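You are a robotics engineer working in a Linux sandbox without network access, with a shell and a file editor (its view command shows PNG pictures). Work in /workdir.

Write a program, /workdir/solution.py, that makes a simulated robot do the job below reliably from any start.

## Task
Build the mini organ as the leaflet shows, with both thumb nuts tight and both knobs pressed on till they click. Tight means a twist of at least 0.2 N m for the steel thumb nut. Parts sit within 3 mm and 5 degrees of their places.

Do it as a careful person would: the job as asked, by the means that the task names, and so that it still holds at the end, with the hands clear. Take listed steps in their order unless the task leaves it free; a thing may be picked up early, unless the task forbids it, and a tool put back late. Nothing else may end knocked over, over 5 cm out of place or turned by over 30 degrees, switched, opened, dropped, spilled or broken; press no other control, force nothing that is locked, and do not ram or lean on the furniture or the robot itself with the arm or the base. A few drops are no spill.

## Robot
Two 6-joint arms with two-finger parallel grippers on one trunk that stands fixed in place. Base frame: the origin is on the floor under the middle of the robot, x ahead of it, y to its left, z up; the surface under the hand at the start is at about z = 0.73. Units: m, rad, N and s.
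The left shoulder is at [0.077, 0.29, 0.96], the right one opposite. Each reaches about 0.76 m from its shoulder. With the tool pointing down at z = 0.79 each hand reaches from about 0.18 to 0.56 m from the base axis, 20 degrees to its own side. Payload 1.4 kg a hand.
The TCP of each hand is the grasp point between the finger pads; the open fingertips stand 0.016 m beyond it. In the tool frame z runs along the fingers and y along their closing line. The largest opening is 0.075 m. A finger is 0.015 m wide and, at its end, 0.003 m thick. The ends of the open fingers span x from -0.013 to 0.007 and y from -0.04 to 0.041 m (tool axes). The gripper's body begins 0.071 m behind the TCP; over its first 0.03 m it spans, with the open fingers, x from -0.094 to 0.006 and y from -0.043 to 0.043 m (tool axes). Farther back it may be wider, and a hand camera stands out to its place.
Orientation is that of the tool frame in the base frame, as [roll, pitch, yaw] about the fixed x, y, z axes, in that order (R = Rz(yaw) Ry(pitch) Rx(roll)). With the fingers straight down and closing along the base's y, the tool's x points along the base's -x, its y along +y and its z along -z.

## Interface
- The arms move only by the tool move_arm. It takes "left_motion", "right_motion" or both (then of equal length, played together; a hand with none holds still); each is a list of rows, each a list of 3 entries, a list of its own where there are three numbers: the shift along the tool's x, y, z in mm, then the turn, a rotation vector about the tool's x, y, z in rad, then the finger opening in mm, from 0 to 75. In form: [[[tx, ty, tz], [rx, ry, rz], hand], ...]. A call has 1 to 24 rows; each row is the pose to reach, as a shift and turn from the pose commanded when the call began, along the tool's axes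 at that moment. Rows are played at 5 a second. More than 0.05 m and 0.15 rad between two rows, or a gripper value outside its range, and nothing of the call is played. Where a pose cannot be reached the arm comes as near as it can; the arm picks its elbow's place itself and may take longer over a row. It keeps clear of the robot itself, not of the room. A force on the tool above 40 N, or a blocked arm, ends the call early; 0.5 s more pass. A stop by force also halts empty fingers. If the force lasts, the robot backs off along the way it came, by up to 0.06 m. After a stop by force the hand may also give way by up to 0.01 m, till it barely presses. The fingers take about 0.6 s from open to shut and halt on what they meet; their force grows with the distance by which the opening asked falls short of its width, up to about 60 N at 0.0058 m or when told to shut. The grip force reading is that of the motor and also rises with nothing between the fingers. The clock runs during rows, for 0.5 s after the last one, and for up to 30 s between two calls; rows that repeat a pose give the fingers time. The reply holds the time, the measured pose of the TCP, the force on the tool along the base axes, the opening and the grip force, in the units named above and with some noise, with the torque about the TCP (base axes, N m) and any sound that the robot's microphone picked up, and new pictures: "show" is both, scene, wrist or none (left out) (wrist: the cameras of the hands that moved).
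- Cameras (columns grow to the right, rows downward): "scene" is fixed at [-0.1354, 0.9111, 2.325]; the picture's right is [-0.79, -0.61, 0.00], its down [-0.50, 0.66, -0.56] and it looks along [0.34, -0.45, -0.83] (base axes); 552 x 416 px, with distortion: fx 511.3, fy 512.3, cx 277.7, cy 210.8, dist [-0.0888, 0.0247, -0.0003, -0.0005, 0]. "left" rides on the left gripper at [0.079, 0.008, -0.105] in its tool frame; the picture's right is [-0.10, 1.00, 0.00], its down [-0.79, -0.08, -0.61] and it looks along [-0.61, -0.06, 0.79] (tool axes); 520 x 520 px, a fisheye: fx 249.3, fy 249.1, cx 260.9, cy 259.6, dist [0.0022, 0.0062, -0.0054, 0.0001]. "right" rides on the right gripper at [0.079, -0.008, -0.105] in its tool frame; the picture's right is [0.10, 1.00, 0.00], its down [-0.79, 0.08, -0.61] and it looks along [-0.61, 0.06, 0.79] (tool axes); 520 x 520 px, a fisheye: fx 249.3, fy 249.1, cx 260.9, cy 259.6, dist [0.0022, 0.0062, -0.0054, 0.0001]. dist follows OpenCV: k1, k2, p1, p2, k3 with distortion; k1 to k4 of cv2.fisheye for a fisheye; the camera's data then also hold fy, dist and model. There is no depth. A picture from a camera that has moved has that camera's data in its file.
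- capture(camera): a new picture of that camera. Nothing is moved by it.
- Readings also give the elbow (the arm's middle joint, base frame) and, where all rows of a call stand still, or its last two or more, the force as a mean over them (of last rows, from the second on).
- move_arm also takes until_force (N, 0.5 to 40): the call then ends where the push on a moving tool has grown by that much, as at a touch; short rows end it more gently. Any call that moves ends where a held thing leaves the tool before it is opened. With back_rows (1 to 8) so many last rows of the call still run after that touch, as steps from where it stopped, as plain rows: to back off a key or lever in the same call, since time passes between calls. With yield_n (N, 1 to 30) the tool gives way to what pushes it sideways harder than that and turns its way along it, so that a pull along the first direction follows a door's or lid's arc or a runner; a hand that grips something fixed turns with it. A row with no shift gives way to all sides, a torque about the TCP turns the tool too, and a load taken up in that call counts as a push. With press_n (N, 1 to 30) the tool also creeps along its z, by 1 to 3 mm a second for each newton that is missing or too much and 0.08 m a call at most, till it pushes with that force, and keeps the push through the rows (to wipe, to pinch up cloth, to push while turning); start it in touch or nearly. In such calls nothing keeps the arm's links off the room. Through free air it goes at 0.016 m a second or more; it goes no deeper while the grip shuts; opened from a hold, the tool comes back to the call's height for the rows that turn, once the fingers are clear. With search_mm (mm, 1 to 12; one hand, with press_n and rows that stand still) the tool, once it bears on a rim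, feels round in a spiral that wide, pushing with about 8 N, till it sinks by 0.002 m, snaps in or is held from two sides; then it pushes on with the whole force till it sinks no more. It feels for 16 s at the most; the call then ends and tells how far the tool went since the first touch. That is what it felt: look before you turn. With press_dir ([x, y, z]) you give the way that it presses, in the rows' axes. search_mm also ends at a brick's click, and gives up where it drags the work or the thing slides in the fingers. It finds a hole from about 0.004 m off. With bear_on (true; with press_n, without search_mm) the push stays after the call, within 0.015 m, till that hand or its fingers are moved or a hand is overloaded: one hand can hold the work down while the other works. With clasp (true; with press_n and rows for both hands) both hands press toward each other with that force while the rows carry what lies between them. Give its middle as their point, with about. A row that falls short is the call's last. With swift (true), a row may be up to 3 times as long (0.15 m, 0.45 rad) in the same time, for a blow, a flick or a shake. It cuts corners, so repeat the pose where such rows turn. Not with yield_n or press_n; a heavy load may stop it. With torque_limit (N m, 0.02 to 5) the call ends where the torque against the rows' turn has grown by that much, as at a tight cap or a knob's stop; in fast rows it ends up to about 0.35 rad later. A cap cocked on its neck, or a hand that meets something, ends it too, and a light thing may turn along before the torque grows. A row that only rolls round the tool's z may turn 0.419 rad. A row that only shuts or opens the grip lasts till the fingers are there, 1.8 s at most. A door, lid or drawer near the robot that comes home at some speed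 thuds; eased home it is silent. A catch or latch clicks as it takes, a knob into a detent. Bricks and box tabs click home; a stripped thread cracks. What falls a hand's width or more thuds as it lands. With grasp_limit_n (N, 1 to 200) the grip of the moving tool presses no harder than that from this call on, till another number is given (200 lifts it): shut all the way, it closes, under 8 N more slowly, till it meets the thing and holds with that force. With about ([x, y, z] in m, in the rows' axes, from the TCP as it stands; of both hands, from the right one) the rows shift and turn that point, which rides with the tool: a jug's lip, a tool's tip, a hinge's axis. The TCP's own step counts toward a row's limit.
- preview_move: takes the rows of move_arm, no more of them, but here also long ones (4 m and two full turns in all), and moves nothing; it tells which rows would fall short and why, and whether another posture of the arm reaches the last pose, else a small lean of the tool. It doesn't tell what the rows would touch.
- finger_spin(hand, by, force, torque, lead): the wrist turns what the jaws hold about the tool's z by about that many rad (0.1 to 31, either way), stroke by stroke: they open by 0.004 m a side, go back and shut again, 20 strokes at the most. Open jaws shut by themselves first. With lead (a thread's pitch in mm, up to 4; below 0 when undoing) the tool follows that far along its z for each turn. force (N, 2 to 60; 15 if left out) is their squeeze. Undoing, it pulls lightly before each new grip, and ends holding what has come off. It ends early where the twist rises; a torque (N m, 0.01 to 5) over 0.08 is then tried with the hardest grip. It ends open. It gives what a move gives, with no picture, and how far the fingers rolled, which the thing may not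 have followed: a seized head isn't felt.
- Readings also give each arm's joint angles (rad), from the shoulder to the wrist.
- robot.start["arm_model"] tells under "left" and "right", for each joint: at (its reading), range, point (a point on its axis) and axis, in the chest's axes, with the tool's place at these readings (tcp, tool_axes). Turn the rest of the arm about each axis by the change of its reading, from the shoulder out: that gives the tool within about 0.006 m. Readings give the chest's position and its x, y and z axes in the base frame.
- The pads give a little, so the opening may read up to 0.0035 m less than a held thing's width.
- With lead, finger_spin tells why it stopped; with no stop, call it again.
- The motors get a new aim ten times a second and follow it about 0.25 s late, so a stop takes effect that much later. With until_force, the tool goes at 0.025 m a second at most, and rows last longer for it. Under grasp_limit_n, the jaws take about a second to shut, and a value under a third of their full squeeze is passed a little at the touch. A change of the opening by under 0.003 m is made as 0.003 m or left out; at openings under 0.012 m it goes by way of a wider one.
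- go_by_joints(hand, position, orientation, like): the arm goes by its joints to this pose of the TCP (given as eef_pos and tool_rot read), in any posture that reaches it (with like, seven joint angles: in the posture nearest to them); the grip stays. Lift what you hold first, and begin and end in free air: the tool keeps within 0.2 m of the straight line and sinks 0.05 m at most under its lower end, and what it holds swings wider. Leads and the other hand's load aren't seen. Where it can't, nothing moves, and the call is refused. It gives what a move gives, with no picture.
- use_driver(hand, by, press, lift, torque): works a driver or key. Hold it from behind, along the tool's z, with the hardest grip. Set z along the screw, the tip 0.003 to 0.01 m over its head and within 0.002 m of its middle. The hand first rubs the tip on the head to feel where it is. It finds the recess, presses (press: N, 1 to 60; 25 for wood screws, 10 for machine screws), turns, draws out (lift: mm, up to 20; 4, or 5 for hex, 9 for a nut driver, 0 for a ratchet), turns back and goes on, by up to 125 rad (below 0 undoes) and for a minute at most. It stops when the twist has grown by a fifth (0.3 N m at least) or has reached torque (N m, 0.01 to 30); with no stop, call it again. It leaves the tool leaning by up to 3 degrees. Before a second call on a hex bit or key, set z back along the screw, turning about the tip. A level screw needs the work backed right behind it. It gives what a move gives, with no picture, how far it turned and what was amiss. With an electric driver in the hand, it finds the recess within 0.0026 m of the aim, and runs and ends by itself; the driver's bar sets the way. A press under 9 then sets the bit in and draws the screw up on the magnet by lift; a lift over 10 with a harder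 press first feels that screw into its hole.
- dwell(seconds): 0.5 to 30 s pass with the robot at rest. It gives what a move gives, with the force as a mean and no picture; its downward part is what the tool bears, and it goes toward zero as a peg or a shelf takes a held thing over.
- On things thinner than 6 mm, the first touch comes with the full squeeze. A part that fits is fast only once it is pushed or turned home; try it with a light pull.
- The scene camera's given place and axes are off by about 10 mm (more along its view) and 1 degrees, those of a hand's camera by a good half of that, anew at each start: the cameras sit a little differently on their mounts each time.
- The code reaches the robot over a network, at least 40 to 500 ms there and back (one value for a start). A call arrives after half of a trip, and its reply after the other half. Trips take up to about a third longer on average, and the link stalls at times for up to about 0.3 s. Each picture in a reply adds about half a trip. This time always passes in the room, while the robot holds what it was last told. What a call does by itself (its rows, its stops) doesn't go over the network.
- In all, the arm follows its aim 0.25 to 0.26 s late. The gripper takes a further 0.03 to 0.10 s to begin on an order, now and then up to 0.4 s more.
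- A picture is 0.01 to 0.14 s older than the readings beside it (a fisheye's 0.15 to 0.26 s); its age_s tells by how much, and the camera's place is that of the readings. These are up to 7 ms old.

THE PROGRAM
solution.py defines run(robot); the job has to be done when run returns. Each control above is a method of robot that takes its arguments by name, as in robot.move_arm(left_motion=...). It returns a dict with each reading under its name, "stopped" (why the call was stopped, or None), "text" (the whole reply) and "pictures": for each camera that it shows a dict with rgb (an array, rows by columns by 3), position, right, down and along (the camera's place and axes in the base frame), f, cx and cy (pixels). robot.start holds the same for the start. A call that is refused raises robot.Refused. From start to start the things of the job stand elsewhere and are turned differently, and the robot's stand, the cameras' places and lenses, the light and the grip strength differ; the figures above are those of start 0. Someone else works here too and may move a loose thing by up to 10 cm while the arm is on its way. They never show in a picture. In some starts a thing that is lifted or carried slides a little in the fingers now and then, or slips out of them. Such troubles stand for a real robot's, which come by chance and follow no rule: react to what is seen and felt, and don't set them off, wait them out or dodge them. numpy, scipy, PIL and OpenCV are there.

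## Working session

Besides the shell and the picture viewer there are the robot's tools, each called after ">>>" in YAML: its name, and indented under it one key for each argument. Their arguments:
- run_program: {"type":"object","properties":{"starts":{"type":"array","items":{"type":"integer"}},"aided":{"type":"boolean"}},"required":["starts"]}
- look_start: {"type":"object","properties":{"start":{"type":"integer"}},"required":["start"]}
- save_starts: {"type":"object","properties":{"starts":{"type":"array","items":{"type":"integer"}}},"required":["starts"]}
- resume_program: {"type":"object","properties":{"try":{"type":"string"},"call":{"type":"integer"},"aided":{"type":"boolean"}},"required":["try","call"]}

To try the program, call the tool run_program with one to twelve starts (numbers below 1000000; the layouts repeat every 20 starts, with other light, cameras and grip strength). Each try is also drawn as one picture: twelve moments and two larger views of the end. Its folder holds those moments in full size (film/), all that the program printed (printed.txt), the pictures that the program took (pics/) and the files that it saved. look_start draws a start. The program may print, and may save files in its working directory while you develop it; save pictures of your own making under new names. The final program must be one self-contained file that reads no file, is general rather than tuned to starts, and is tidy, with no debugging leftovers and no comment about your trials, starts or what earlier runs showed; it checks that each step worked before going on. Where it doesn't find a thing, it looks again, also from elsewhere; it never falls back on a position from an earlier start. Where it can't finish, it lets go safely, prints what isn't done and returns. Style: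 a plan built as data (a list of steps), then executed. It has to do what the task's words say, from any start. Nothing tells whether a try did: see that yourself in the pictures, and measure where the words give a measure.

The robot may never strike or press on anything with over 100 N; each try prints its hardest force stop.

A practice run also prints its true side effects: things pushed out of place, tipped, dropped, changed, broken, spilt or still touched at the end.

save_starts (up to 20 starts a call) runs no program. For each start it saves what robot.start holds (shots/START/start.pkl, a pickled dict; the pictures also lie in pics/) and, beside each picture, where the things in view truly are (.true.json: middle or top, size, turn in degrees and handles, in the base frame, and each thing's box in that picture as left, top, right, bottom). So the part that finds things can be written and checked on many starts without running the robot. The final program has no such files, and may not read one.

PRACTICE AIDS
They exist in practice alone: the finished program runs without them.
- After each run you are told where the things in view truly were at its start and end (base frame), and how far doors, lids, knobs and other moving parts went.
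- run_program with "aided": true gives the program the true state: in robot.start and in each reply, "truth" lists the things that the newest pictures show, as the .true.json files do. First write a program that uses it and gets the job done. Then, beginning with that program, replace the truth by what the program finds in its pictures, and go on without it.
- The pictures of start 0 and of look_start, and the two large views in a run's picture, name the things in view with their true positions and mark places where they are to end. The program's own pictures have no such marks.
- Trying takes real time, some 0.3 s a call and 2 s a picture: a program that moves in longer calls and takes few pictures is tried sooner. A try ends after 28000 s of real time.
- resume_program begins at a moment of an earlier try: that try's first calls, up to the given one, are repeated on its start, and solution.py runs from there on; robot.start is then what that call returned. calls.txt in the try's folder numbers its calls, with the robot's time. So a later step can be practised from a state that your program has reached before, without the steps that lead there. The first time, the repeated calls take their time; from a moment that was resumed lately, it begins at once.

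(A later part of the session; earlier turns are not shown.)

```bash
cd /workdir; ls; wc -l src/*; cat src/00_head* src/10_geometry* src/20_things*
```

```text
dev
pics
runs
shots
solution.py
src
src_012
src_013
src_016
start0
    15 src/00_head.py
   208 src/10_geometry.py
   149 src/20_things.py
   306 src/30_view.py
   215 src/40_belief.py
   365 src/50_scene.py
   205 src/60_motion.py
   284 src/70_grasps.py
   102 src/80_worker.py
   139 src/85_handling.py
   267 src/88_building.py
    46 src/90_plan.py
  2301 total
"""Builds the mini organ with two arms, guided by the cameras on the hands.

All lengths are millimetres and all angles radians. The frame of the case, which every fitted part
shares, has x away from the player, y to the left and z up.
"""
import itertools
from collections import Counter, namedtuple
from functools import lru_cache

import cv2
import numpy as np
from scipy.linalg import block_diag
from scipy.spatial import ConvexHull
from scipy.spatial.transform import Rotation

# ---------------------------------------------------------------- poses (4 x 4 matrices, millimetres)

DEG = np.pi / 180
UP = np.array([0., 0., 1.])


def rot(vector):
    return cv2.Rodrigues(np.array(vector, float))[0]


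def rotvec(matrix):
    return Rotation.from_matrix(matrix[:3, :3]).as_rotvec()


def pose(place=(0, 0, 0), axes=None):
    out = np.eye(4)
    out[:3, 3] = place
    if axes is not None:
        out[:3, :3] = axes[:3, :3]
    return out


def shift(x=0., y=0., z=0.):
    return pose((x, y, z))


def turn(x=0., y=0., z=0.):
    return pose(axes=rot((x, y, z)))


def inverse(frame):
    return pose(-frame[:3, :3].T @ frame[:3, 3], frame[:3, :3].T)


def apply(frame, points):
    return np.asarray(points, float) @ frame[:3, :3].T + frame[:3, 3]


def nudged(frame, step):
    """The frame after a shift and turn (six numbers) along its own axes."""
    return frame @ pose(step[:3], rot(step[3:]))


def offset(frame, other):
    """The shift and turn, along the frame's own axes, that lead to the other frame."""
    between = inverse(frame) @ other
    return np.r_[between[:3, 3], rotvec(between)]


def blend(frame, other, share):
    return nudged(frame, offset(frame, other) * share)


def unit(vectors):
    vectors = np.asarray(vectors, float)
    return vectors / (np.linalg.norm(vectors, axis=-1, keepdims=True) + 1e-12)


def length(vector):
    return float(np.linalg.norm(vector))


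def wrapped(angle):
    return (angle + np.pi) % (2 * np.pi) - np.pi


def steps_between(start, end, longest):
    return np.linspace(start, end, 2 + int(abs(end - start) / longest))[1:]


def heading(frame):
    return float(np.arctan2(frame[1, 0], frame[0, 0]))


def lean(frame):
    return float(np.arccos(np.clip(frame[2, 2], -1, 1)))


def flat(x, y, z, yaw):
    return shift(x, y, z) @ turn(z=yaw)


def pointing(yaw, pitch):
    """The tool's axes with its fingers down, leaning forward by the pitch, and its camera looking along the yaw."""
    return turn(z=yaw) @ turn(y=np.pi - pitch)


def carrier(frame):
    """The 6 x 6 matrix that takes a small shift and turn from the frame's axes to the outer ones."""
    axes = frame[:3, :3]
    return np.block([[axes, np.cross(frame[:3, 3], axes.T).T], [np.zeros((3, 3)), axes]])


def spread(shifts, turns):
    """Standard deviations of a pose, given in millimetres and degrees."""
    return np.r_[np.broadcast_to(shifts, 3), np.broadcast_to(turns, 3) * DEG]


# ---------------------------------------------------------------- shapes

class Solid:
    """A convex piece of a thing: its planes, and its edges with the normals on both sides."""

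    def __init__(self, corners, paint, traced=True):
        self.corners = np.array(corners, float)
        self.paint, self.traced = paint, traced
        hull = ConvexHull(self.corners)
        self.planes = np.unique(np.round(hull.equations, 5), axis=0)
        self.edges = []
        for i, others in enumerate(hull.neighbors):
            for j in others[others > i]:
                first, second = hull.equations[i, :3], hull.equations[j, :3]
                if first @ second < 0.9999:
                    ends = sorted(set(hull.simplices[i]) & set(hull.simplices[j]))
                    self.edges.append((*self.corners[ends], first, second))

    def moved(self, frame):
        return Solid(apply(frame, self.corners), self.paint, self.traced)

    def distance(self, points):
        """How far the points lie outside, at least; below zero inside."""
        return (self.planes[:, :3] @ points.T + self.planes[:, 3:]).max(0)

    def entry(self, eye, points, swell):
        """The share of the way from the eye to each point at which the swollen solid is met."""
        at_eye = self.planes[:, :3] @ eye + self.planes[:, 3] - swell
        rate = self.planes[:, :3] @ (points - eye).T + 1e-12
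        share = -at_eye[:, None] / rate
        enter = np.where(rate < 0, share, 0).max(0)
        leave = np.where(rate > 0, share, np.inf).min(0)
        return np.where(enter < leave, enter, np.inf)

    def edge_samples(self, spacing):
        """Rows of a point on an edge, the edge's direction and the two normals."""
        start, end, first, second = np.array(self.edges).transpose(1, 0, 2)
        counts = np.round(np.linalg.norm(end - start, axis=1) / spacing).clip(1).astype(int)
        edge = np.repeat(np.arange(len(counts)), counts)
        share = np.concatenate([(np.arange(count) + 0.5) / count for count in counts])[:, None]
        return np.c_[start[edge] + share * (end - start)[edge], unit(end - start)[edge], first[edge], second[edge]]


def box(xs, ys, zs, paint, traced=True):
    return Solid(list(itertools.product(xs, ys, zs)), paint, traced)


def post(x, y, rings, paint, sides=20, traced=True):
    """An upright round solid, given by rings of (height, radius)."""
    angles = np.arange(sides) * 2 * np.pi / sides
    wider = 1 + (np.pi / sides) ** 2 / 3
    return Solid([(x + wider * r * np.cos(a), y + wider * r * np.sin(a), z)
                  for z, r in rings for a in angles], paint, traced)


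def hole(x, y, z, radius):
    """The mouth of a hole in a top face or, at height zero, in the underside."""
    outward = 1 if z else -1
    return post(x, y, [(z - 0.4 * outward, radius), (z + 0.01 * outward, radius)], 'hole', 8)


class Shape:
    """A thing made of convex solids, with sample points along its edges."""

    def __init__(self, solids, spacing=3.):
        self.solids = solids
        self.corners = np.vstack([solid.corners for solid in solids])
        self.low, self.high = self.corners.min(0), self.corners.max(0)
        self.middle, self.radius = (self.low + self.high) / 2, length(self.high - self.low) / 2
        self.bounds = box(*zip(self.low, self.high), None)
        self.paints = np.array([solid.paint for solid in solids] + ['air'], object)
        samples = [self.creases(solid, solid.edge_samples(spacing)) for solid in solids]
        self.owner = np.repeat(np.arange(len(solids)), [len(rows) for rows in samples])
        self.points, self.along, self.first, self.second = np.split(np.vstack(samples), 4, axis=1)
        self.traced = np.array([solid.traced for solid in solids])[self.owner]
        self.sharp = (self.first * self.second).sum(1) < 0.75

    def creases(self, solid, rows):
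        """The rows without those where another solid of the same paint carries a face on beyond the edge."""
        for other in self.solids:
            if other is not solid and other.paint == solid.paint:
                for side in (0.2, -0.2):
                    rows = rows[other.distance(rows[:, :3] + side * unit(rows[:, 6:9] - rows[:, 9:])) > 0]
        return rows

    def distance(self, points):
        return np.min([solid.distance(points) for solid in self.solids], axis=0)

    def entries(self, eye, points, swell=0.):
        return np.array([solid.entry(eye, points, swell) for solid in self.solids])

    def hides(self, eye, points, swell):
        hidden = self.bounds.entry(eye, points, swell) < 1
        if hidden.any():
            hidden[hidden] = self.entries(eye, points[hidden], swell).min(0) < 1
        return hidden

    def paints_seen(self, eye, points):
        """The paint that each line of sight meets first, or 'air'."""
        entries = self.entries(eye, points)
        return self.paints[np.where(np.isfinite(entries.min(0)), entries.argmin(0), -1)]

    def edges_seen(self, eye):
        """The numbers of the samples that show from the eye."""
        sight = eye - self.points
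        one, two = (sight * self.first).sum(1) > 0, (sight * self.second).sum(1) > 0
        index = np.flatnonzero(self.traced & ((one != two) | (one & two & self.sharp)))
        return index[~self.hides(eye, self.points[index], -0.1)]


# ---------------------------------------------------------------- the things of the job

MAT_TOP, MAT_THICKNESS = 738., 8.
CHEST_FRONT, CHEST_SIDE, CHEST_BOTTOM, CHEST_TOP = 160., 430., 800., 860.
FINGER_TIP = 16.
KEY_PITCH = 23.5
WHITE_PLACES = [82.25 - KEY_PITCH * number for number in range(8)]
BLACK_PLACES = [70.5, 47., 0., -23.5, -47.]
STUD_X, STUD_Y = 61.2, 106.
SHAFT_X, SHAFT_Y = 72., 35.

# How far the tail of each white key is cut back on the left and on the right.
TAIL_CUTS = {'C/F key': (0, 5.7), 'D/G/A key': (5.7, 5.7), 'E/B key': (5.7, 0), 'high C key': (0, 0)}


def case_shape():
    across = (-94.5, 94.5)
    solids = [box((-92, 92), across, (4.5, 12), 'orange'), box((37, 51), across, (12, 20), 'felt'),
              box((-92, -86), across, (12, 24), 'red'), box((86, 92), across, (12, 42.6), None),
              box((-70, 70), (-90, 90), (0, 4.5), None, False)]
    for side in (1, -1):
        cheek = (side * 94.5, side * 117.7)
        solids += [box((31, 92), cheek, (4.5, 42.8), 'brown'), box((-91.8, 31), cheek, (4.5, 34.5), 'brown'),
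                   post(STUD_X, side * STUD_Y, [(42.8, 2.8), (62, 2.8)], None, 8),
                   post(SHAFT_X, side * 66, [(12, 5), (15, 5)], None, 8)]
        solids += [box((x - 1.5, x + 1.5), (side * 70.4, side * 94.5), (12, 15), None) for x in (-38.3, -19.7)]
    return Shape(solids, 4.)


def pin_rows():
    return [box((x - 1.7, x + 1.7), ys, (12, top), None) for x, ys, top in ((44, (-84, 84), 41), (-10, (-49, 72), 30), (-66, (-84, 84), 30))]


def white_key_shape(left, right):
    return Shape([box((-70, -25.2), (-11.15, 11.15), (0, 16), 'white'),
                  box((-25.2, 70), (right - 11.15, 11.15 - left), (0, 16), 'white'), hole(58.1, 0, 16, 2.05)])


def black_key_shape():
    cap = [(x, y, z) for x, z in ((-46.5, 16), (20.5, 16), (-41.1, 26.8), (20.5, 26.8)) for y in (5.1, -5.1)]
    return Shape([box((-46.5, 46.5), (-5.1, 5.1), (0, 16), 'black'), Solid(cap, 'black'), hole(34.7, 0, 16, 2)], 2.)


def board_shape():
    solids = [box((-11, 11), (-75, 75), (0, 1.3), 'green'), box((-6.8, 6.8), (-11.9, 11.9), (1.3, 14), 'black')]
    for y in (SHAFT_Y, -SHAFT_Y):
        solids += [box((-8, 8), (y - 8, y + 8), (1.3, 23), None), post(0, y, [(23, 2.9), (49.5, 2.9)], None, 8)]
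    return Shape(solids)


def cover_shape():
    holes = [hole(x, side * y, 12, radius) for x, y, radius in ((0, STUD_Y, 3.3), (11, SHAFT_Y, 4.1)) for side in (1, -1)]
    return Shape([box((-29.2, 29.3), (-117.8, 117.8), (0, 12), 'red')] + holes, 4.)


def nut_shape():
    """Only its top is traced, since its flanks mirror whatever lies around."""
    return Shape([post(0, 0, [(0, 6), (3, 6)], None, 8, False), post(0, 0, [(3, 12), (13.95, 12)], None, 16, False),
                  post(0, 0, [(13.95, 12.1), (14, 12.1)], 'grey', 32), hole(0, 0, 14, 3.05)])


def finger_solids(gap, tip):
    """Both fingers in the tool's frame, from levels of z, the range of x and the range of y beyond the gap."""
    levels = ((tip, 6.5, -5.6, -0.1, 2.65), (-12.5, 6, -28.4, 0.7, 7.4), (-53, 6.1, -66.4, 3.45, 23.8), (-62.3, 6.1, -66.4, 3.45, 23.8))
    return [Solid([(x, sign * (gap / 2 + y), level[0]) for level in pair for x in level[1:3] for y in level[3:]], 'finger')
            for sign in (1, -1) for pair in zip(levels, levels[1:])]


@lru_cache(maxsize=None)
def finger_shape(gap, side):
    """What a hand's camera sees of that hand: the fingers and the rack that drives one of them."""
    return Shape(finger_solids(gap, 13) + [box((-30, 6.1), (side * (gap / 2 - 33.5), side * (gap / 2 + 24)), (-74, -63), None, False),
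                                           box((-70, -22), (-46, 46), (-103, -63), None, False)], 2.)


@lru_cache(maxsize=None)
def gripper_shape(gap):
    """All of a hand that could run into something: fingers, body and camera."""
    return Shape(finger_solids(gap, FINGER_TIP) + [box((-95, 7), (-50, 50), (-150, -63), None),
                                                   box((58, 100), (-28, 28), (-128, -88), None)], 4.)


SHAPES = {
    'case': case_shape(),
    'board': board_shape(),
    'strip': Shape([box((-6.9, 6.9), (-92.5, 92.5), (0, 6), 'blue')]),
    **{kind: white_key_shape(*cuts) for kind, cuts in TAIL_CUTS.items()},
    'black key': black_key_shape(),
    'cover': cover_shape(),
    'nut': nut_shape(),
    'knob': Shape([post(0, 0, [(0, 10.75), (15.8, 10.75)], 'white', 32), post(0, 0, [(15.4, 7.7), (15.81, 7.7)], 'grey')]),
}
WHITE_KEYS = tuple(TAIL_CUTS)
KEYS = (*WHITE_KEYS, 'black key')
ROUND = ('nut', 'knob')


def toppled_frame(part, down):
    """The pose of a part that lies on the side that faces one way, in a level frame under it."""
    corners, weight = SHAPES[part].corners, np.array([0, 0, 8.])
    planes = ConvexHull(corners).equations
    side = planes[np.argmin(planes[:, :3] @ down / (planes[:, :3] @ weight + planes[:, 3])), :3] if part in KEYS else down
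    axes = turn(*unit(np.cross(UP, side)) * np.arccos(-side[2]))
    axes = turn(z=-heading(axes)) @ axes
    return shift(*-apply(axes, weight)[:2], -apply(axes, corners)[:, 2].min()) @ axes


def toppled_solids(part):
    """A part as it shows on its side: the underside is in sight, and the faces of round parts lie in shade."""
    if part == 'nut':
        crest = [(r * np.sin(angle), r * np.cos(angle)) for r in (12.2, 6.1) for angle in np.linspace(-1.1, 1.1, 7)]
        return [post(0, 0, [(0, 6), (3, 6)], None, 8, False), post(0, 0, [(3, 12), (14, 12)], None, 16, False), hole(0, 0, 0, 3), hole(0, 0, 14, 3),
                Solid([(x, y, z) for x, y in crest[:7] for z in (2.9, 14.1)], 'ribbed'), Solid([(x, y, z) for x, y in crest[7:] for z in (-0.1, 3)], 'ribbed')]
    if part == 'knob':
        return [post(0, 0, [(0.05, 10.75), (15.75, 10.75)], 'white', 32), post(0, 0, [(0, 10.6), (15.8, 10.6)], None, 16, False), hole(0, 0, 0, 3)]
    return SHAPES[part].solids + [hole(x, 0, 0, 2) for x in ((58.1, -51.9) if part in WHITE_KEYS else (34.7, -19.3))]


# A part that lies on its side is a kind of thing of its own.
Toppled = namedtuple('Toppled', 'part frame')
TOPPLED = {f'{part} on its {name}': Toppled(part, toppled_frame(part, np.array([0, way, 0])))
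           for parts, name, way in ((KEYS, 'left side', 1), (KEYS, 'right side', -1), (ROUND, 'side', -1)) for part in parts}
SHAPES.update({kind: Shape([solid.moved(frame) for solid in toppled_solids(part)], 1.5 if part in ROUND else 3.)
               for kind, (part, frame) in TOPPLED.items()})
PART_OF = {kind: TOPPLED[kind].part if kind in TOPPLED else kind for kind in SHAPES}
OBSTACLES = {**SHAPES, 'case': Shape(SHAPES['case'].solids + pin_rows(), 4.)}

PARTS = Counter({'board': 1, 'strip': 1, 'C/F key': 2, 'D/G/A key': 3, 'E/B key': 2, 'high C key': 1, 'black key': 5,
                 'cover': 1, 'nut': 2, 'knob': 2})

# How things are first noticed: the kinds that look alike, a paint, the heights at which it shows, the x and y
# ranges that it fills, how far outside of these the ground should show, and how much of it.
Patch = namedtuple('Patch', 'kinds paint heights xs ys margin ground')
PATCHES = [
    Patch(('case',), 'orange', (12,), (-84, 35), (-92, 92), 35, 0),
    Patch(('cover',), 'red', (2, 12), (-28, 28), (-116, 116), 8, 0.4),
    Patch(WHITE_KEYS, 'pale', (5, 16), (-68, 68), (-4, 4), 13, 0.55),
    Patch(('strip',), 'blue', (6,), (-5, 5), (-90, 90), 9, 0.5),
    Patch(('board',), 'green', (1,), (-9, 9), (-73, 73), 7, 0.4),
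    Patch(('black key',), 'black', (22,), (-44, 44), (-3, 3), 10, 0.5),
    Patch(('black key',), 'black', (8,), (-44, 44), (-9, 9), 10, 0.5),
    Patch(ROUND, 'pale', (12,), (-6, 6), (-6, 6), 12, 0.65),
]


def look_alikes(part):
    return next(patch.kinds for patch in PATCHES if part in patch.kinds)
```

```bash
cd /workdir; cat src/30_view* src/40_belief*
```

```text
# ---------------------------------------------------------------- pictures

# Each paint: the two ends of its range of tints (log of red and of blue over green, less the mat's), the
# width of that range, and its lowest and highest brightness (log, less that of the mat nearby).
PAINTS = {
    'mat': ((0, 0), (0.02, 0.01), 0.035, -0.4, 0.5),
    'table': ((0.27, -0.1), (0.38, -0.18), 0.035, -1., 1.),
    'seam': ((0.1, -0.03), (0.22, -0.08), 0.035, -1., 0.4),
    'brown': ((0.45, -0.04), (0.54, -0.17), 0.035, -1.5, 0.5),
    'orange': ((0.6, -0.27), (0.65, -0.48), 0.045, -1.5, 0.7),
    'felt': ((0.6, 0.1), (0.75, 0.1), 0.06, -1.5, 0.5),
    'red': ((0.9, 0.08), (1.35, 0.03), 0.08, -1.5, 0.3),
    'green': ((-0.22, -0.15), (-0.6, -0.35), 0.05, -1., 0.5),
    'blue': ((0.1, 0.27), (0.14, 0.24), 0.035, -0.4, 1.),
    'white': ((0.19, 0.02), (0.26, 0.08), 0.035, 0., 1.5),
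    'steel': ((0.2, 0.15), (0.23, 0.18), 0.035, 0., 1.5),
    'black': ((0.1, 0.07), (0.26, 0.18), 0.04, -2., -0.1),
}
PICTURE_RIM = 272
CHEST_CORNERS = [(x, y * (CHEST_SIDE + 25), CHEST_TOP) for x, y in ((-100, 1), (CHEST_FRONT + 8, 1), (CHEST_FRONT + 8, -1), (-100, -1))]
CHEST_RIM = np.vstack([np.linspace(CHEST_CORNERS[n - 1], CHEST_CORNERS[n], 120) for n in range(4)])


class Balance:
    """A camera's colour cast, as the tint of the mat in the picture that has shown most of it."""

    def __init__(self):
        self.tint, self.share = np.float32([-0.22, -0.15]), 0.01

    def correct(self, red, blue):
        tints, tint = np.c_[red[::4, ::4].ravel(), blue[::4, ::4].ravel()], self.tint
        for width in (0.12, 0.08, 0.05):
            near = np.linalg.norm(tints - tint, axis=1) < width
            tint = np.median(tints[near], axis=0) if near.any() else tint
        if near.mean() > self.share and tint[0] < -0.14:
            self.tint, self.share = tint, near.mean()
        return red - self.tint[0], blue - self.tint[1]


class View:
    """One picture of a hand's fisheye camera, with its edges and the chance of each paint at each pixel."""

    def __init__(self, picture, balance, camera):
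        self.lens, self.balance = picture, balance
        rgb = picture['rgb'].astype(np.float32)
        self.grey = rgb.mean(2)
        self.open = self.open_pixels(camera)
        smooth = cv2.GaussianBlur(2.5 * rgb - 1.5 * self.grey[..., None], (0, 0), 0.6)
        self.slopes = [cv2.Sobel(smooth, -1, *order, scale=1 / 8) for order in ((1, 0), (0, 1))]
        self.grain = float(np.median(np.linalg.norm(self.slopes[0][40:300:3, 100:420:3], axis=2)))
        self.chances = self.paint_chances(cv2.GaussianBlur(rgb, (0, 0), 1.) + 8)

    def open_pixels(self, camera):
        """A mask of the pixels that lie inside the picture's rim and do not show the robot's chest."""
        mask = np.zeros_like(self.grey)
        cv2.circle(mask, (round(self.lens['cx']), round(self.lens['cy'])), PICTURE_RIM, 1, -1)
        cv2.rectangle(mask, (0, 0, *mask.shape[::-1]), 0, 8)
        if camera[2, 3] > CHEST_TOP + 10:
            cv2.fillPoly(mask, [self.project(apply(inverse(camera), CHEST_RIM)).astype(np.int32)], 0)
        return mask

    def paint_chances(self, rgb):
        red, green, blue = cv2.split(np.log(rgb))
        red, blue = self.balance.correct(red - green, blue - green)
        mat = (red ** 2 + blue ** 2 < 0.07 ** 2) & (rgb[..., 1] > 30)
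        usual = np.median(green[mat][::7]) if mat.mean() > 0.015 else np.float32(4.3)
        sums = cv2.resize(np.dstack([mat * (green - usual), mat]), None, fx=1 / 8, fy=1 / 8, interpolation=cv2.INTER_AREA)
        sums = cv2.GaussianBlur(sums, (0, 0), 2.5)
        bright = green - usual - cv2.resize(sums[..., 0] / (sums[..., 1] + 0.02), green.shape[::-1])
        noise = (0.6 * self.grain / rgb[..., 1]) ** 2
        chances = {}
        for paint, ((red0, blue0), (red1, blue1), width, darkest, brightest) in PAINTS.items():
            u, v, du, dv = red - red0, blue - blue0, red1 - red0, blue1 - blue0
            share = ((u * du + v * dv) / (du * du + dv * dv)).clip(0, 1)
            away = ((u - share * du) ** 2 + (v - share * dv) ** 2) / (width ** 2 + noise)
            away += ((bright - bright.clip(darkest, brightest)) / 0.2) ** 2
            chances[paint] = np.square(np.square(1 / (1 + away / 8)))
        total = sum(chances.values()) + 0.02
        chances = {paint: chance / total for paint, chance in chances.items()}
        chances['grey'] = chances['black'] + chances['steel'] + chances['white']
        chances['finger'] = chances['grey'] * (green < usual + 0.15)
        chances['black'] += chances['steel'] * (bright < 0.25) + chances['mat'] * (-2 * bright - 0.3).clip(0, 0.6)
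        chances['felt'] += chances['red']
        chances['ribbed'] = chances['grey'] * (0.2 + 7 * self.ripple()).clip(0, 1)
        chances['pale'] = chances['white'] * (bright > 0.3) + chances['steel'] * (bright > -0.1)
        chances['white'] += chances['steel'] * (bright > 0.45)
        chances['ground'] = chances['mat'] + chances['seam'] + chances['table'] + chances['brown']
        chances['brown'] += (chances['orange'] + chances['table']) / 2
        return chances

    def ripple(self):
        """How deep the fine stripes are at each pixel, where they fill an area."""
        grey, square = np.log(cv2.GaussianBlur(self.grey, (0, 0), 0.6) + 8), np.ones((5, 5), np.uint8)
        depth = cv2.morphologyEx(grey, cv2.MORPH_CLOSE, square) - cv2.morphologyEx(grey, cv2.MORPH_OPEN, square)
        return cv2.medianBlur(depth, 5)

    def project(self, points):
        """The pixels of points that are given in the camera's frame."""
        off_axis = np.hypot(points[..., 0], points[..., 1]) + 1e-9
        angle = np.arctan2(off_axis, points[..., 2]).clip(0, 1.6)
        scale = angle * np.polyval([*self.lens['dist'][::-1], 1], angle * angle) / off_axis
        return np.stack([self.lens['cx'] + self.lens['f'] * scale * points[..., 0],
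                         self.lens['cy'] + self.lens['fy'] * scale * points[..., 1]], -1)

    def holds(self, pixels):
        pixels = pixels.astype(int).clip(0, np.array(self.open.shape[::-1]) - 1)
        return self.open[pixels[..., 1], pixels[..., 0]] > 0

    @staticmethod
    def read(image, pixels, method=cv2.INTER_LINEAR):
        """The image's values at a table of pixels."""
        return cv2.remap(image, pixels.astype(np.float32), None, method)

    def edges_near(self, pixels, normals, reach):
        """For each search line, where edges cross it and how clear they are (0 to 1), at every half pixel."""
        steps = np.arange(-reach - 0.5, reach + 0.6, 0.5)
        lines = pixels[:, None] + normals[:, None] * steps[:, None]
        along_u, along_v = (self.read(slope, lines, cv2.INTER_CUBIC) for slope in self.slopes)
        u, v = normals.T[:, :, None, None].astype(np.float32)
        across = np.linalg.norm(along_u * u + along_v * v, axis=2)
        askew = np.linalg.norm(along_u * v - along_v * u, axis=2)[:, 1:-1]
        before, here, after = across[:, :-2], across[:, 1:-1], across[:, 2:]
        strength = (here - askew - self.grain).clip(0) * ((here > before) & (here >= after))
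        clear = strength / (strength + 1 + self.grain) * np.sqrt(here / (here.max(1, keepdims=True) + 1e-6))
        places = steps[1:-1] + (0.25 * (before - after) / np.minimum(before - 2 * here + after, -1e-6)).clip(-0.5, 0.5)
        return places, clear


class Match:
    """A shape laid over a picture and moved till it fits. Poses are given in the camera's frame.

    `doubt` is the covariance of the expected pose, and `covers` lists the shapes and poses that may hide it.
    """

    MOST_SAMPLES = 400

    def __init__(self, view, shape, expected, doubt, covers):
        self.view, self.shape, self.expected, self.doubt = view, shape, expected, doubt
        sight = unit(apply(expected, shape.middle))
        self.covers = [(other, inverse(frame)) for other, frame in covers
                       if length(np.cross(apply(frame, other.middle), sight)) < shape.radius + other.radius]
        self.pose, self.firmness = expected, np.linalg.inv(doubt)
        self.random = np.random.default_rng(0)
        self.edges = self.paint = self.clear = self.holes = 0.
        self.information = np.zeros((6, 6))
        self.pick_samples()

    @property
    def eye(self):
        return inverse(self.pose)[:3, 3]

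    @property
    def step(self):
        return offset(self.expected, self.pose)

    @property
    def surprise(self):
        return float(np.sqrt(self.step @ self.firmness @ self.step))

    @property
    def score(self):
        return self.edges + 0.5 * self.paint + 0.5 * self.clear + 0.15 * self.holes

    @property
    def detail(self):
        """How good a view this is: near, steep and unhindered."""
        return self.shown ** 2 * np.sqrt(abs(unit(self.eye)[2])) / max(length(self.eye), 170)

    @property
    def ends(self):
        """How well the worse end of a long shape was found."""
        across, place = abs(self.shape.along[self.index, 0]) < 0.5, self.shape.points[self.index, 0] / self.shape.high[0]
        return min(self.hits[end].sum() / (end.sum() + 1) for end in (across & (place > 0.8), across & (place < -0.8)))

    def in_sight(self, points):
        points = apply(self.pose, points)
        seen = self.view.holds(self.view.project(points))
        for shape, back in self.covers:
            seen[seen] = ~shape.hides(back[:3, 3], apply(back, points[seen]), 0.5)
        return seen

    def pick_samples(self):
        index = self.shape.edges_seen(self.eye)
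        seen = self.in_sight(self.shape.points[index])
        self.shown, self.index = seen.mean(), index[seen]
        if len(self.index) > self.MOST_SAMPLES:
            self.index = self.index[np.linspace(0, len(self.index) - 1, self.MOST_SAMPLES).astype(int)]
        self.visible = len(self.index) >= 16 and self.shown > 0.12

    def motion(self, points):
        """The pixels of the points, and how these move with each of the six numbers of the pose."""
        seen = apply(self.pose, points)
        pixels = self.view.project(seen)
        shifts = (self.view.project(seen[:, None] + 0.01 * self.pose[:3, :3].T) - pixels[:, None]).transpose(0, 2, 1) / 0.01
        return pixels, np.concatenate([shifts, np.cross(points[:, None], shifts)], axis=2)

    def search_lines(self):
        pixels, motion = self.motion(self.shape.points[self.index])
        along = unit(np.einsum('nij,nj->ni', motion[..., :3], self.shape.along[self.index]))
        normals = along[:, ::-1] * (-1, 1)
        return pixels, normals, np.einsum('ni,nij->nj', normals, motion)

    def probes(self, nearest, farthest):
        """Points so many pixels to both sides of the edges: (points, paint, whether it should show there)."""
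        points = self.shape.points[self.index]
        sight = points - self.eye
        aside = unit(np.cross(sight, self.shape.along[self.index])) * np.linalg.norm(sight, axis=1)[:, None]
        aside *= self.random.uniform(nearest, farthest, (len(points), 1)) / self.view.lens['f']
        points = np.vstack([points + aside, points - aside])
        met = self.shape.paints_seen(self.eye, points)
        paints = np.where(met == 'air', np.tile(self.shape.paints[self.shape.owner[self.index]], 2), met)
        keep = np.array([paint in self.view.chances for paint in paints]) & self.in_sight(points)
        return points[keep], paints[keep], met[keep] != 'air'

    def agreement(self, pixels, paints, inside):
        """How well each probe agrees with the picture, for a table of pixels with a column for each."""
        chance = np.zeros(pixels.shape[:2], np.float32)
        for paint in set(paints):
            chance[:, paints == paint] = self.view.read(self.view.chances[paint], pixels[:, paints == paint])
        return np.where(inside, chance, 1 - chance)

    def fit_paint(self, blur, share):
        """A random search for the pose at which the paints agree best."""
        points, paints, inside = self.probes(1, min(2 + blur, 8))
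        if len(points) < 12:
            return
        few = self.random.permutation(len(points))[:150]
        pixels, motion = self.motion(points[few])
        start = self.step
        mean, doubt = np.zeros(6), self.doubt * 1.5 * share
        for _ in range(4 + int(np.log2(blur))):
            steps = self.random.multivariate_normal(mean, doubt, 250, method='cholesky')
            moved = pixels + (steps @ motion.reshape(-1, 6).T).reshape(len(steps), -1, 2)
            score = self.agreement(moved, paints[few], inside[few]).mean(1)
            score -= 0.002 * ((start + steps) @ self.firmness * (start + steps)).sum(1)
            best = steps[np.argsort(score)[-20:]]
            mean, doubt = best[-8:].mean(0), 0.85 * np.cov(best.T) + 0.15 * doubt
        self.pose = nudged(self.pose, mean)
        self.pick_samples()

    def fit_edges(self, reach):
        """Moves the shape onto the edges that lie within so many pixels."""
        pixels, normals, motion = self.search_lines()
        places, clear = self.view.edges_near(pixels, normals, reach)
        rows, start, step = np.arange(len(pixels)), self.step, np.zeros(6)
        for width in reach * np.array([0.6, 0.45, 0.35, 0.3]):
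            weights = clear / (1 + ((places - (motion @ step)[:, None]) / width) ** 2) ** 2
            best = weights.argmax(1)
            weighted = motion.T * weights[rows, best] * min(1, 40 / len(rows)) / (width / 2) ** 2
            self.information = weighted @ motion
            step = np.linalg.solve(self.information + self.firmness, weighted @ places[rows, best] - self.firmness @ start)
        self.hits = ((clear / 0.5).clip(0, 1) * np.exp(-(places - (motion @ step)[:, None]) ** 2 / 1.3)).max(1)
        self.edges = float(self.hits.mean())
        self.pose = nudged(self.pose, step)

    def hole_darkness(self):
        """How plainly the holes are darker than their rims: a half if none is in sight, one for a single dark hole."""
        total = 0.5
        for solid in self.shape.solids:
            middle = solid.corners.mean(0)
            sight = unit(self.eye - middle)
            if (solid.paint == 'hole' and abs(sight[np.ptp(solid.corners, axis=0).argmin()]) > 0.2
                    and self.in_sight([middle])[0] and not self.shape.hides(self.eye, (middle + 3 * sight)[None], 0)[0]):
                points = np.vstack([middle, middle + 1.8 * (solid.corners - middle)])
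                greys = self.view.read(self.view.grey, self.view.project(apply(self.pose, points))[None])[0]
                total += np.clip(4 - 4 * greys[0] / (np.median(greys[1:]) + 1), 0, 1) - 0.5
        return np.clip(total, 0, 1.5)

    def chance_at(self, paint, points):
        return self.view.read(self.view.chances[paint], self.view.project(apply(self.pose, points))[None])[0]

    def ground(self):
        """How much of what shows around the shape is mat or table."""
        points, _, inside = self.probes(4, 10)
        return (self.chance_at('ground', points) * ~inside).sum() / max(1, (~inside).sum())

    def slide(self):
        """The shift along its length at which a shape covers its paint best, which its long edges cannot tell."""
        body, reach = self.shape.solids[0], 70
        axis, half = np.eye(3)[self.shape.high.argmax()], round(self.shape.radius) + 15 + reach
        points = body.corners.mean(0) * (1 - axis) + np.outer(range(-half, half + 1), axis)
        expected, seen = self.shape.paints_seen(self.eye, points) == body.paint, self.in_sight(points)
        chance = self.chance_at(body.paint, points)
        level = np.percentile(np.r_[0.5, chance[expected & seen]], 75)
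        gains = np.correlate((chance / (level + 0.01) - 0.5).clip(-0.5, 0.5) * seen, expected[reach:-reach], 'valid')
        gains -= gains[reach] + 0.15 * abs(np.arange(-reach, reach + 1))
        return axis * (gains.argmax() - reach) * (gains.max() > 2)

    def fit(self):
        if self.visible:
            motion = self.search_lines()[2]
            blur = float(np.sqrt(np.percentile((motion @ self.doubt * motion).sum(1), 90)))
            for share, least in ((1, 1.5), (0.6, 12), (0.4, 16)):
                if blur > least and self.visible:
                    self.fit_paint(blur * share, share)
        if self.visible:
            for reach in (5, 3, 2, 2):
                self.fit_edges(reach)
            points, paints, inside = self.probes(1.5, 4)
            if inside.any():
                agreed = self.agreement(self.view.project(apply(self.pose, points))[None], paints, inside)[0]
                self.paint, self.clear = agreed[inside].mean(), agreed[~inside].sum() / max(1, (~inside).sum())
            self.holes = self.hole_darkness()
        return self


# ---------------------------------------------------------------- the arms' joints

class Chain:
    """The six joints of one arm: a yaw, three pitches, a sideways tilt and a roll."""

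    USED = [0, 1, 3, 4, 5, 6]

    def __init__(self, start, name):
        model = start['arm_model'][name]
        chest = pose(np.array(start['chest position']) * 1000, Rotation.from_matrix(np.array(start['chest axes']).T).as_matrix())
        self.home = np.array(model['at'])[self.USED]
        self.limits = np.array(model['range'])[self.USED]
        self.points = apply(chest, np.array(model['point'])[self.USED] * 1000)
        self.axes = unit(np.array(model['axis'])[self.USED] @ chest[:3, :3].T)
        self.tool = chest @ pose(np.array(model['tcp']) * 1000, Rotation.from_matrix(np.array(model['tool_axes']).T).as_matrix())
        self.centre = self.points[5] + self.axes[5] * ((self.points[4] - self.points[5]) @ self.axes[5])

    def forward(self, joints):
        """The tool's pose, and for each joint a point on its axis and the axis."""
        frame, points, axes = np.eye(4), [], []
        for point, axis, angle in zip(self.points, self.axes, joints - self.home):
            points.append(apply(frame, point))
            axes.append(frame[:3, :3] @ axis)
            turned = rot(axis * angle)
            frame = frame @ pose(point - turned @ point, turned)
        return frame @ self.tool, np.array(points), np.array(axes)

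    def solve(self, tools):
        """The joint angles for a stack of tool poses, with the elbow up, or straight if they are too far."""
        def angle_about(axis, start, end):
            return np.arctan2(np.cross(start, end) @ axis, (start * end).sum(-1) - (start @ axis) * (end @ axis))

        def turned(axis, angles, vectors):
            return Rotation.from_rotvec(np.outer(angles, axis)).apply(vectors)

        moves = np.reshape(tools, (-1, 4, 4)) @ inverse(self.tool)
        base, shoulder, elbow, wrist, centre = *self.points[:4], self.centre
        yaw, pitch, _, _, tilt, roll = self.axes
        centres = moves[:, :3, :3] @ centre + moves[:, :3, 3]
        swing = angle_about(yaw, centre - base, centres - base)
        rolls = turned(yaw, -swing, moves[:, :3, :3] @ roll)
        tilts = unit(np.cross(pitch, rolls)) * np.sign(np.cross(pitch, roll) @ tilt)
        bend = angle_about(pitch, tilt, tilts)
        span = turned(yaw, -swing, centres - base) + base - turned(pitch, bend, centre - wrist) - shoulder
        upper, lower = elbow - shoulder, wrist - elbow
        cosine = ((span * span).sum(1) - upper @ upper - lower @ lower) / (2 * length(upper) * length(lower))
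        folded = angle_about(pitch, upper, lower)
        fold = np.sign(folded) * np.arccos(cosine.clip(-1, 1)) - folded
        lift = angle_about(pitch, upper + turned(pitch, fold, lower), span)
        sway = angle_about(tilt, roll, turned(pitch, -bend, rolls))
        twist = angle_about(roll, np.einsum('nji,nj->ni', moves[:, :3, :3], turned(yaw, swing, tilts)), tilt)
        return wrapped(self.home + np.c_[swing, lift, fold, bend - lift - fold, sway, twist])


# ---------------------------------------------------------------- what is known, and how well

class Belief:
    """A Kalman filter over the errors of both arms and the poses of all things."""

    def __init__(self):
        self.doubt, self.members = np.zeros((0, 0)), []

    def enrol(self, member, deviations):
        member.slot = slice(len(self.doubt), len(self.doubt) + len(deviations))
        self.doubt = block_diag(self.doubt, np.diag(deviations ** 2))
        self.members.append(member)

    def dismiss(self, member):
        size = member.slot.stop - member.slot.start
        self.doubt = np.delete(np.delete(self.doubt, member.slot, 0), member.slot, 1)
        for later in self.members[self.members.index(member) + 1:]:
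            later.slot = slice(later.slot.start - size, later.slot.stop - size)
        self.members.remove(member)

    def loosen(self, member, deviations, kept=1.):
        """Adds doubt to a member, and keeps only a share of what was known about it."""
        self.doubt[:, member.slot] *= kept
        self.doubt.T[:, member.slot] *= kept
        self.doubt[member.slot, member.slot] += np.diag(deviations ** 2)

    def widened(self, member, columns):
        matrix = np.zeros((6, len(self.doubt)))
        matrix[:, member.slot] = columns
        return matrix

    def learn(self, link, match, noise):
        """Takes in a match; the link tells how its pose depends on all the errors."""
        doubt = link @ self.doubt @ link.T + noise
        firmness = np.linalg.inv(doubt)
        left = np.linalg.inv(firmness + match.information)
        gain = self.doubt @ link.T @ firmness
        self.update(gain @ left @ (match.firmness + match.information) @ match.step, gain @ (doubt - left) @ gain.T)

    def observe(self, link, surplus, deviations):
        """Takes in that some linked figures are greater than believed by a surplus."""
        gain = self.doubt @ link.T @ np.linalg.inv(link @ self.doubt @ link.T + np.diag(deviations ** 2))
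        self.update(gain @ surplus, gain @ link @ self.doubt)

    def update(self, steps, relief):
        self.doubt = (self.doubt - relief + (self.doubt - relief).T) / 2
        for member in self.members:
            member.correct(steps[member.slot])


class Thing:
    """A thing of the job. Its pose is kept in the frame of what carries it: a hand, the case or nothing."""

    def __init__(self, belief, kind, frame, deviations):
        self.belief, self.kind, self.local, self.parent = belief, kind, frame, None
        self.best_view, self.failed_grasps, self.seen_from = 0., [], []
        belief.enrol(self, deviations)

    @property
    def part(self):
        return PART_OF[self.kind]

    @property
    def shape(self):
        return SHAPES[self.kind]

    @property
    def sure(self):
        """Whether it has been seen from places well apart, which a mere likeness in the background would not be."""
        return length(np.ptp(self.seen_from, axis=0)) > 55

    @property
    def pose(self):
        return self.parent.pose @ self.local if self.parent else self.local

    def correct(self, step):
        self.local = nudged(self.local, step)

    def sway(self):
        """How its pose in the room depends on all the errors."""
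        return self.belief.widened(self, carrier(self.pose)) + (self.parent.sway() if self.parent else 0)

    def pass_to(self, parent, local, deviations):
        self.parent, self.local = parent, local
        self.belief.loosen(self, deviations, 0.)


class Hand:
    """Where a hand and its camera truly are: the readings, corrected by what the pictures have taught."""

    BASE, ZERO, SAG, GEAR, LASH, PLAY, FLANGE, MOUNT = (slice(6 * n, 6 * n + 6) for n in range(8))
    ERRORS = np.r_[spread((20, 2, 2), (0.1, 0.8, 0.35)), np.array([0.3, 0.6, 0.5, 2.6, 1.4, 2.1]) * DEG,
                   np.array([0.01, 0.3, 1.1, 0.9, 0.5, 0.2]) * DEG, np.full(6, 0.002), np.full(6, 0.1 * DEG),
                   np.full(6, 0.1 * DEG), spread((0.7, 0.7, 2), 0.4), spread((3.5, 3.5, 6.5), 0.5)]

    def __init__(self, belief, start, name):
        self.belief, self.name, self.side = belief, name, 1 if name == 'left' else -1
        self.chain, self.balance, self.finger_views = Chain(start, name), Balance(), 0
        self.errors = np.zeros(len(self.ERRORS))
        belief.enrol(self, self.ERRORS)
        self.joints, self.slack = self.chain.home, np.zeros(6)
        self.take_readings(start)
        belief.observe((carrier(inverse(self.pose)) @ self.sway())[:3], np.zeros(3), np.array([2., 4., 4.]))
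        picture = start['pictures'][name]
        axes = Rotation.from_matrix(np.array([picture['right'], picture['down'], picture['along']]).T).as_matrix()
        self.given_mount = inverse(self.reading) @ pose(np.array(picture['position']) * 1000, axes)

    def take_readings(self, reply):
        axes = Rotation.from_euler('xyz', reply[self.name + '_tool_rot']).as_matrix()
        self.reading = pose(np.array(reply[self.name + '_eef_pos']) * 1000, axes)
        self.gap = reply[self.name + '_finger_gap'] * 1000
        joints = np.array(reply[self.name + '_joint angles'])[Chain.USED]
        self.slack = (self.slack + (joints - self.joints) / (0.15 * DEG)).clip(-1, 1)
        kept = np.ones(len(self.errors))
        kept[self.PLAY] = np.exp(-length(joints - self.joints) / 0.3 - 0.05)
        self.errors *= kept
        self.belief.loosen(self, self.ERRORS * np.sqrt(1 - kept ** 2), kept)
        self.joints = joints
        self.correct(0)

    def bending(self, joints):
        """What each kind of joint error adds to the joint angles, for each unit of it."""
        tool, points, axes = self.chain.forward(joints)
        masses = np.vstack([points[2:4], apply(tool, (-44, 0, -110))])
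        weights = np.array([[1, 1, 1], [0.4, 0.3, 0.5], [0, 0.4, 0.7], [0, 0, 2], [0, 0, 2], [0, 0, 2]])
        load = (np.cross(axes[:, None], masses - points[:, None])[..., 2] * weights).sum(1) / 300
        return np.array([np.ones(6), load, joints - self.chain.home, self.slack, np.ones(6)])

    def joint_errors(self, joints):
        return (self.bending(joints) * self.errors[self.ZERO.start:self.PLAY.stop].reshape(-1, 6)).sum(0)

    def corrected(self, reading, joints):
        """The true pose of the tool for a reading."""
        bent = self.chain.forward(joints + self.joint_errors(joints))[0] @ inverse(self.chain.forward(joints)[0])
        return nudged(nudged(np.eye(4), self.errors[self.BASE]) @ bent @ reading, self.errors[self.FLANGE])

    def correct(self, step):
        self.errors += step
        self.pose = self.corrected(self.reading, self.joints)

    @property
    def mount(self):
        return nudged(self.given_mount, self.errors[self.MOUNT])

    @property
    def camera(self):
        return self.pose @ self.mount

    def sway(self):
        """How the tool's pose in the room depends on all the errors."""
        _, points, axes = self.chain.forward(self.joints)
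        twists = np.c_[np.cross(points, axes), axes].T
        columns = [np.eye(6), *(twists * row for row in self.bending(self.joints)), carrier(self.pose), np.zeros((6, 6))]
        return self.belief.widened(self, np.hstack(columns))

    def camera_sway(self):
        columns = np.zeros((6, len(self.errors)))
        columns[:, self.MOUNT] = carrier(self.camera)
        return self.sway() + self.belief.widened(self, columns)
```

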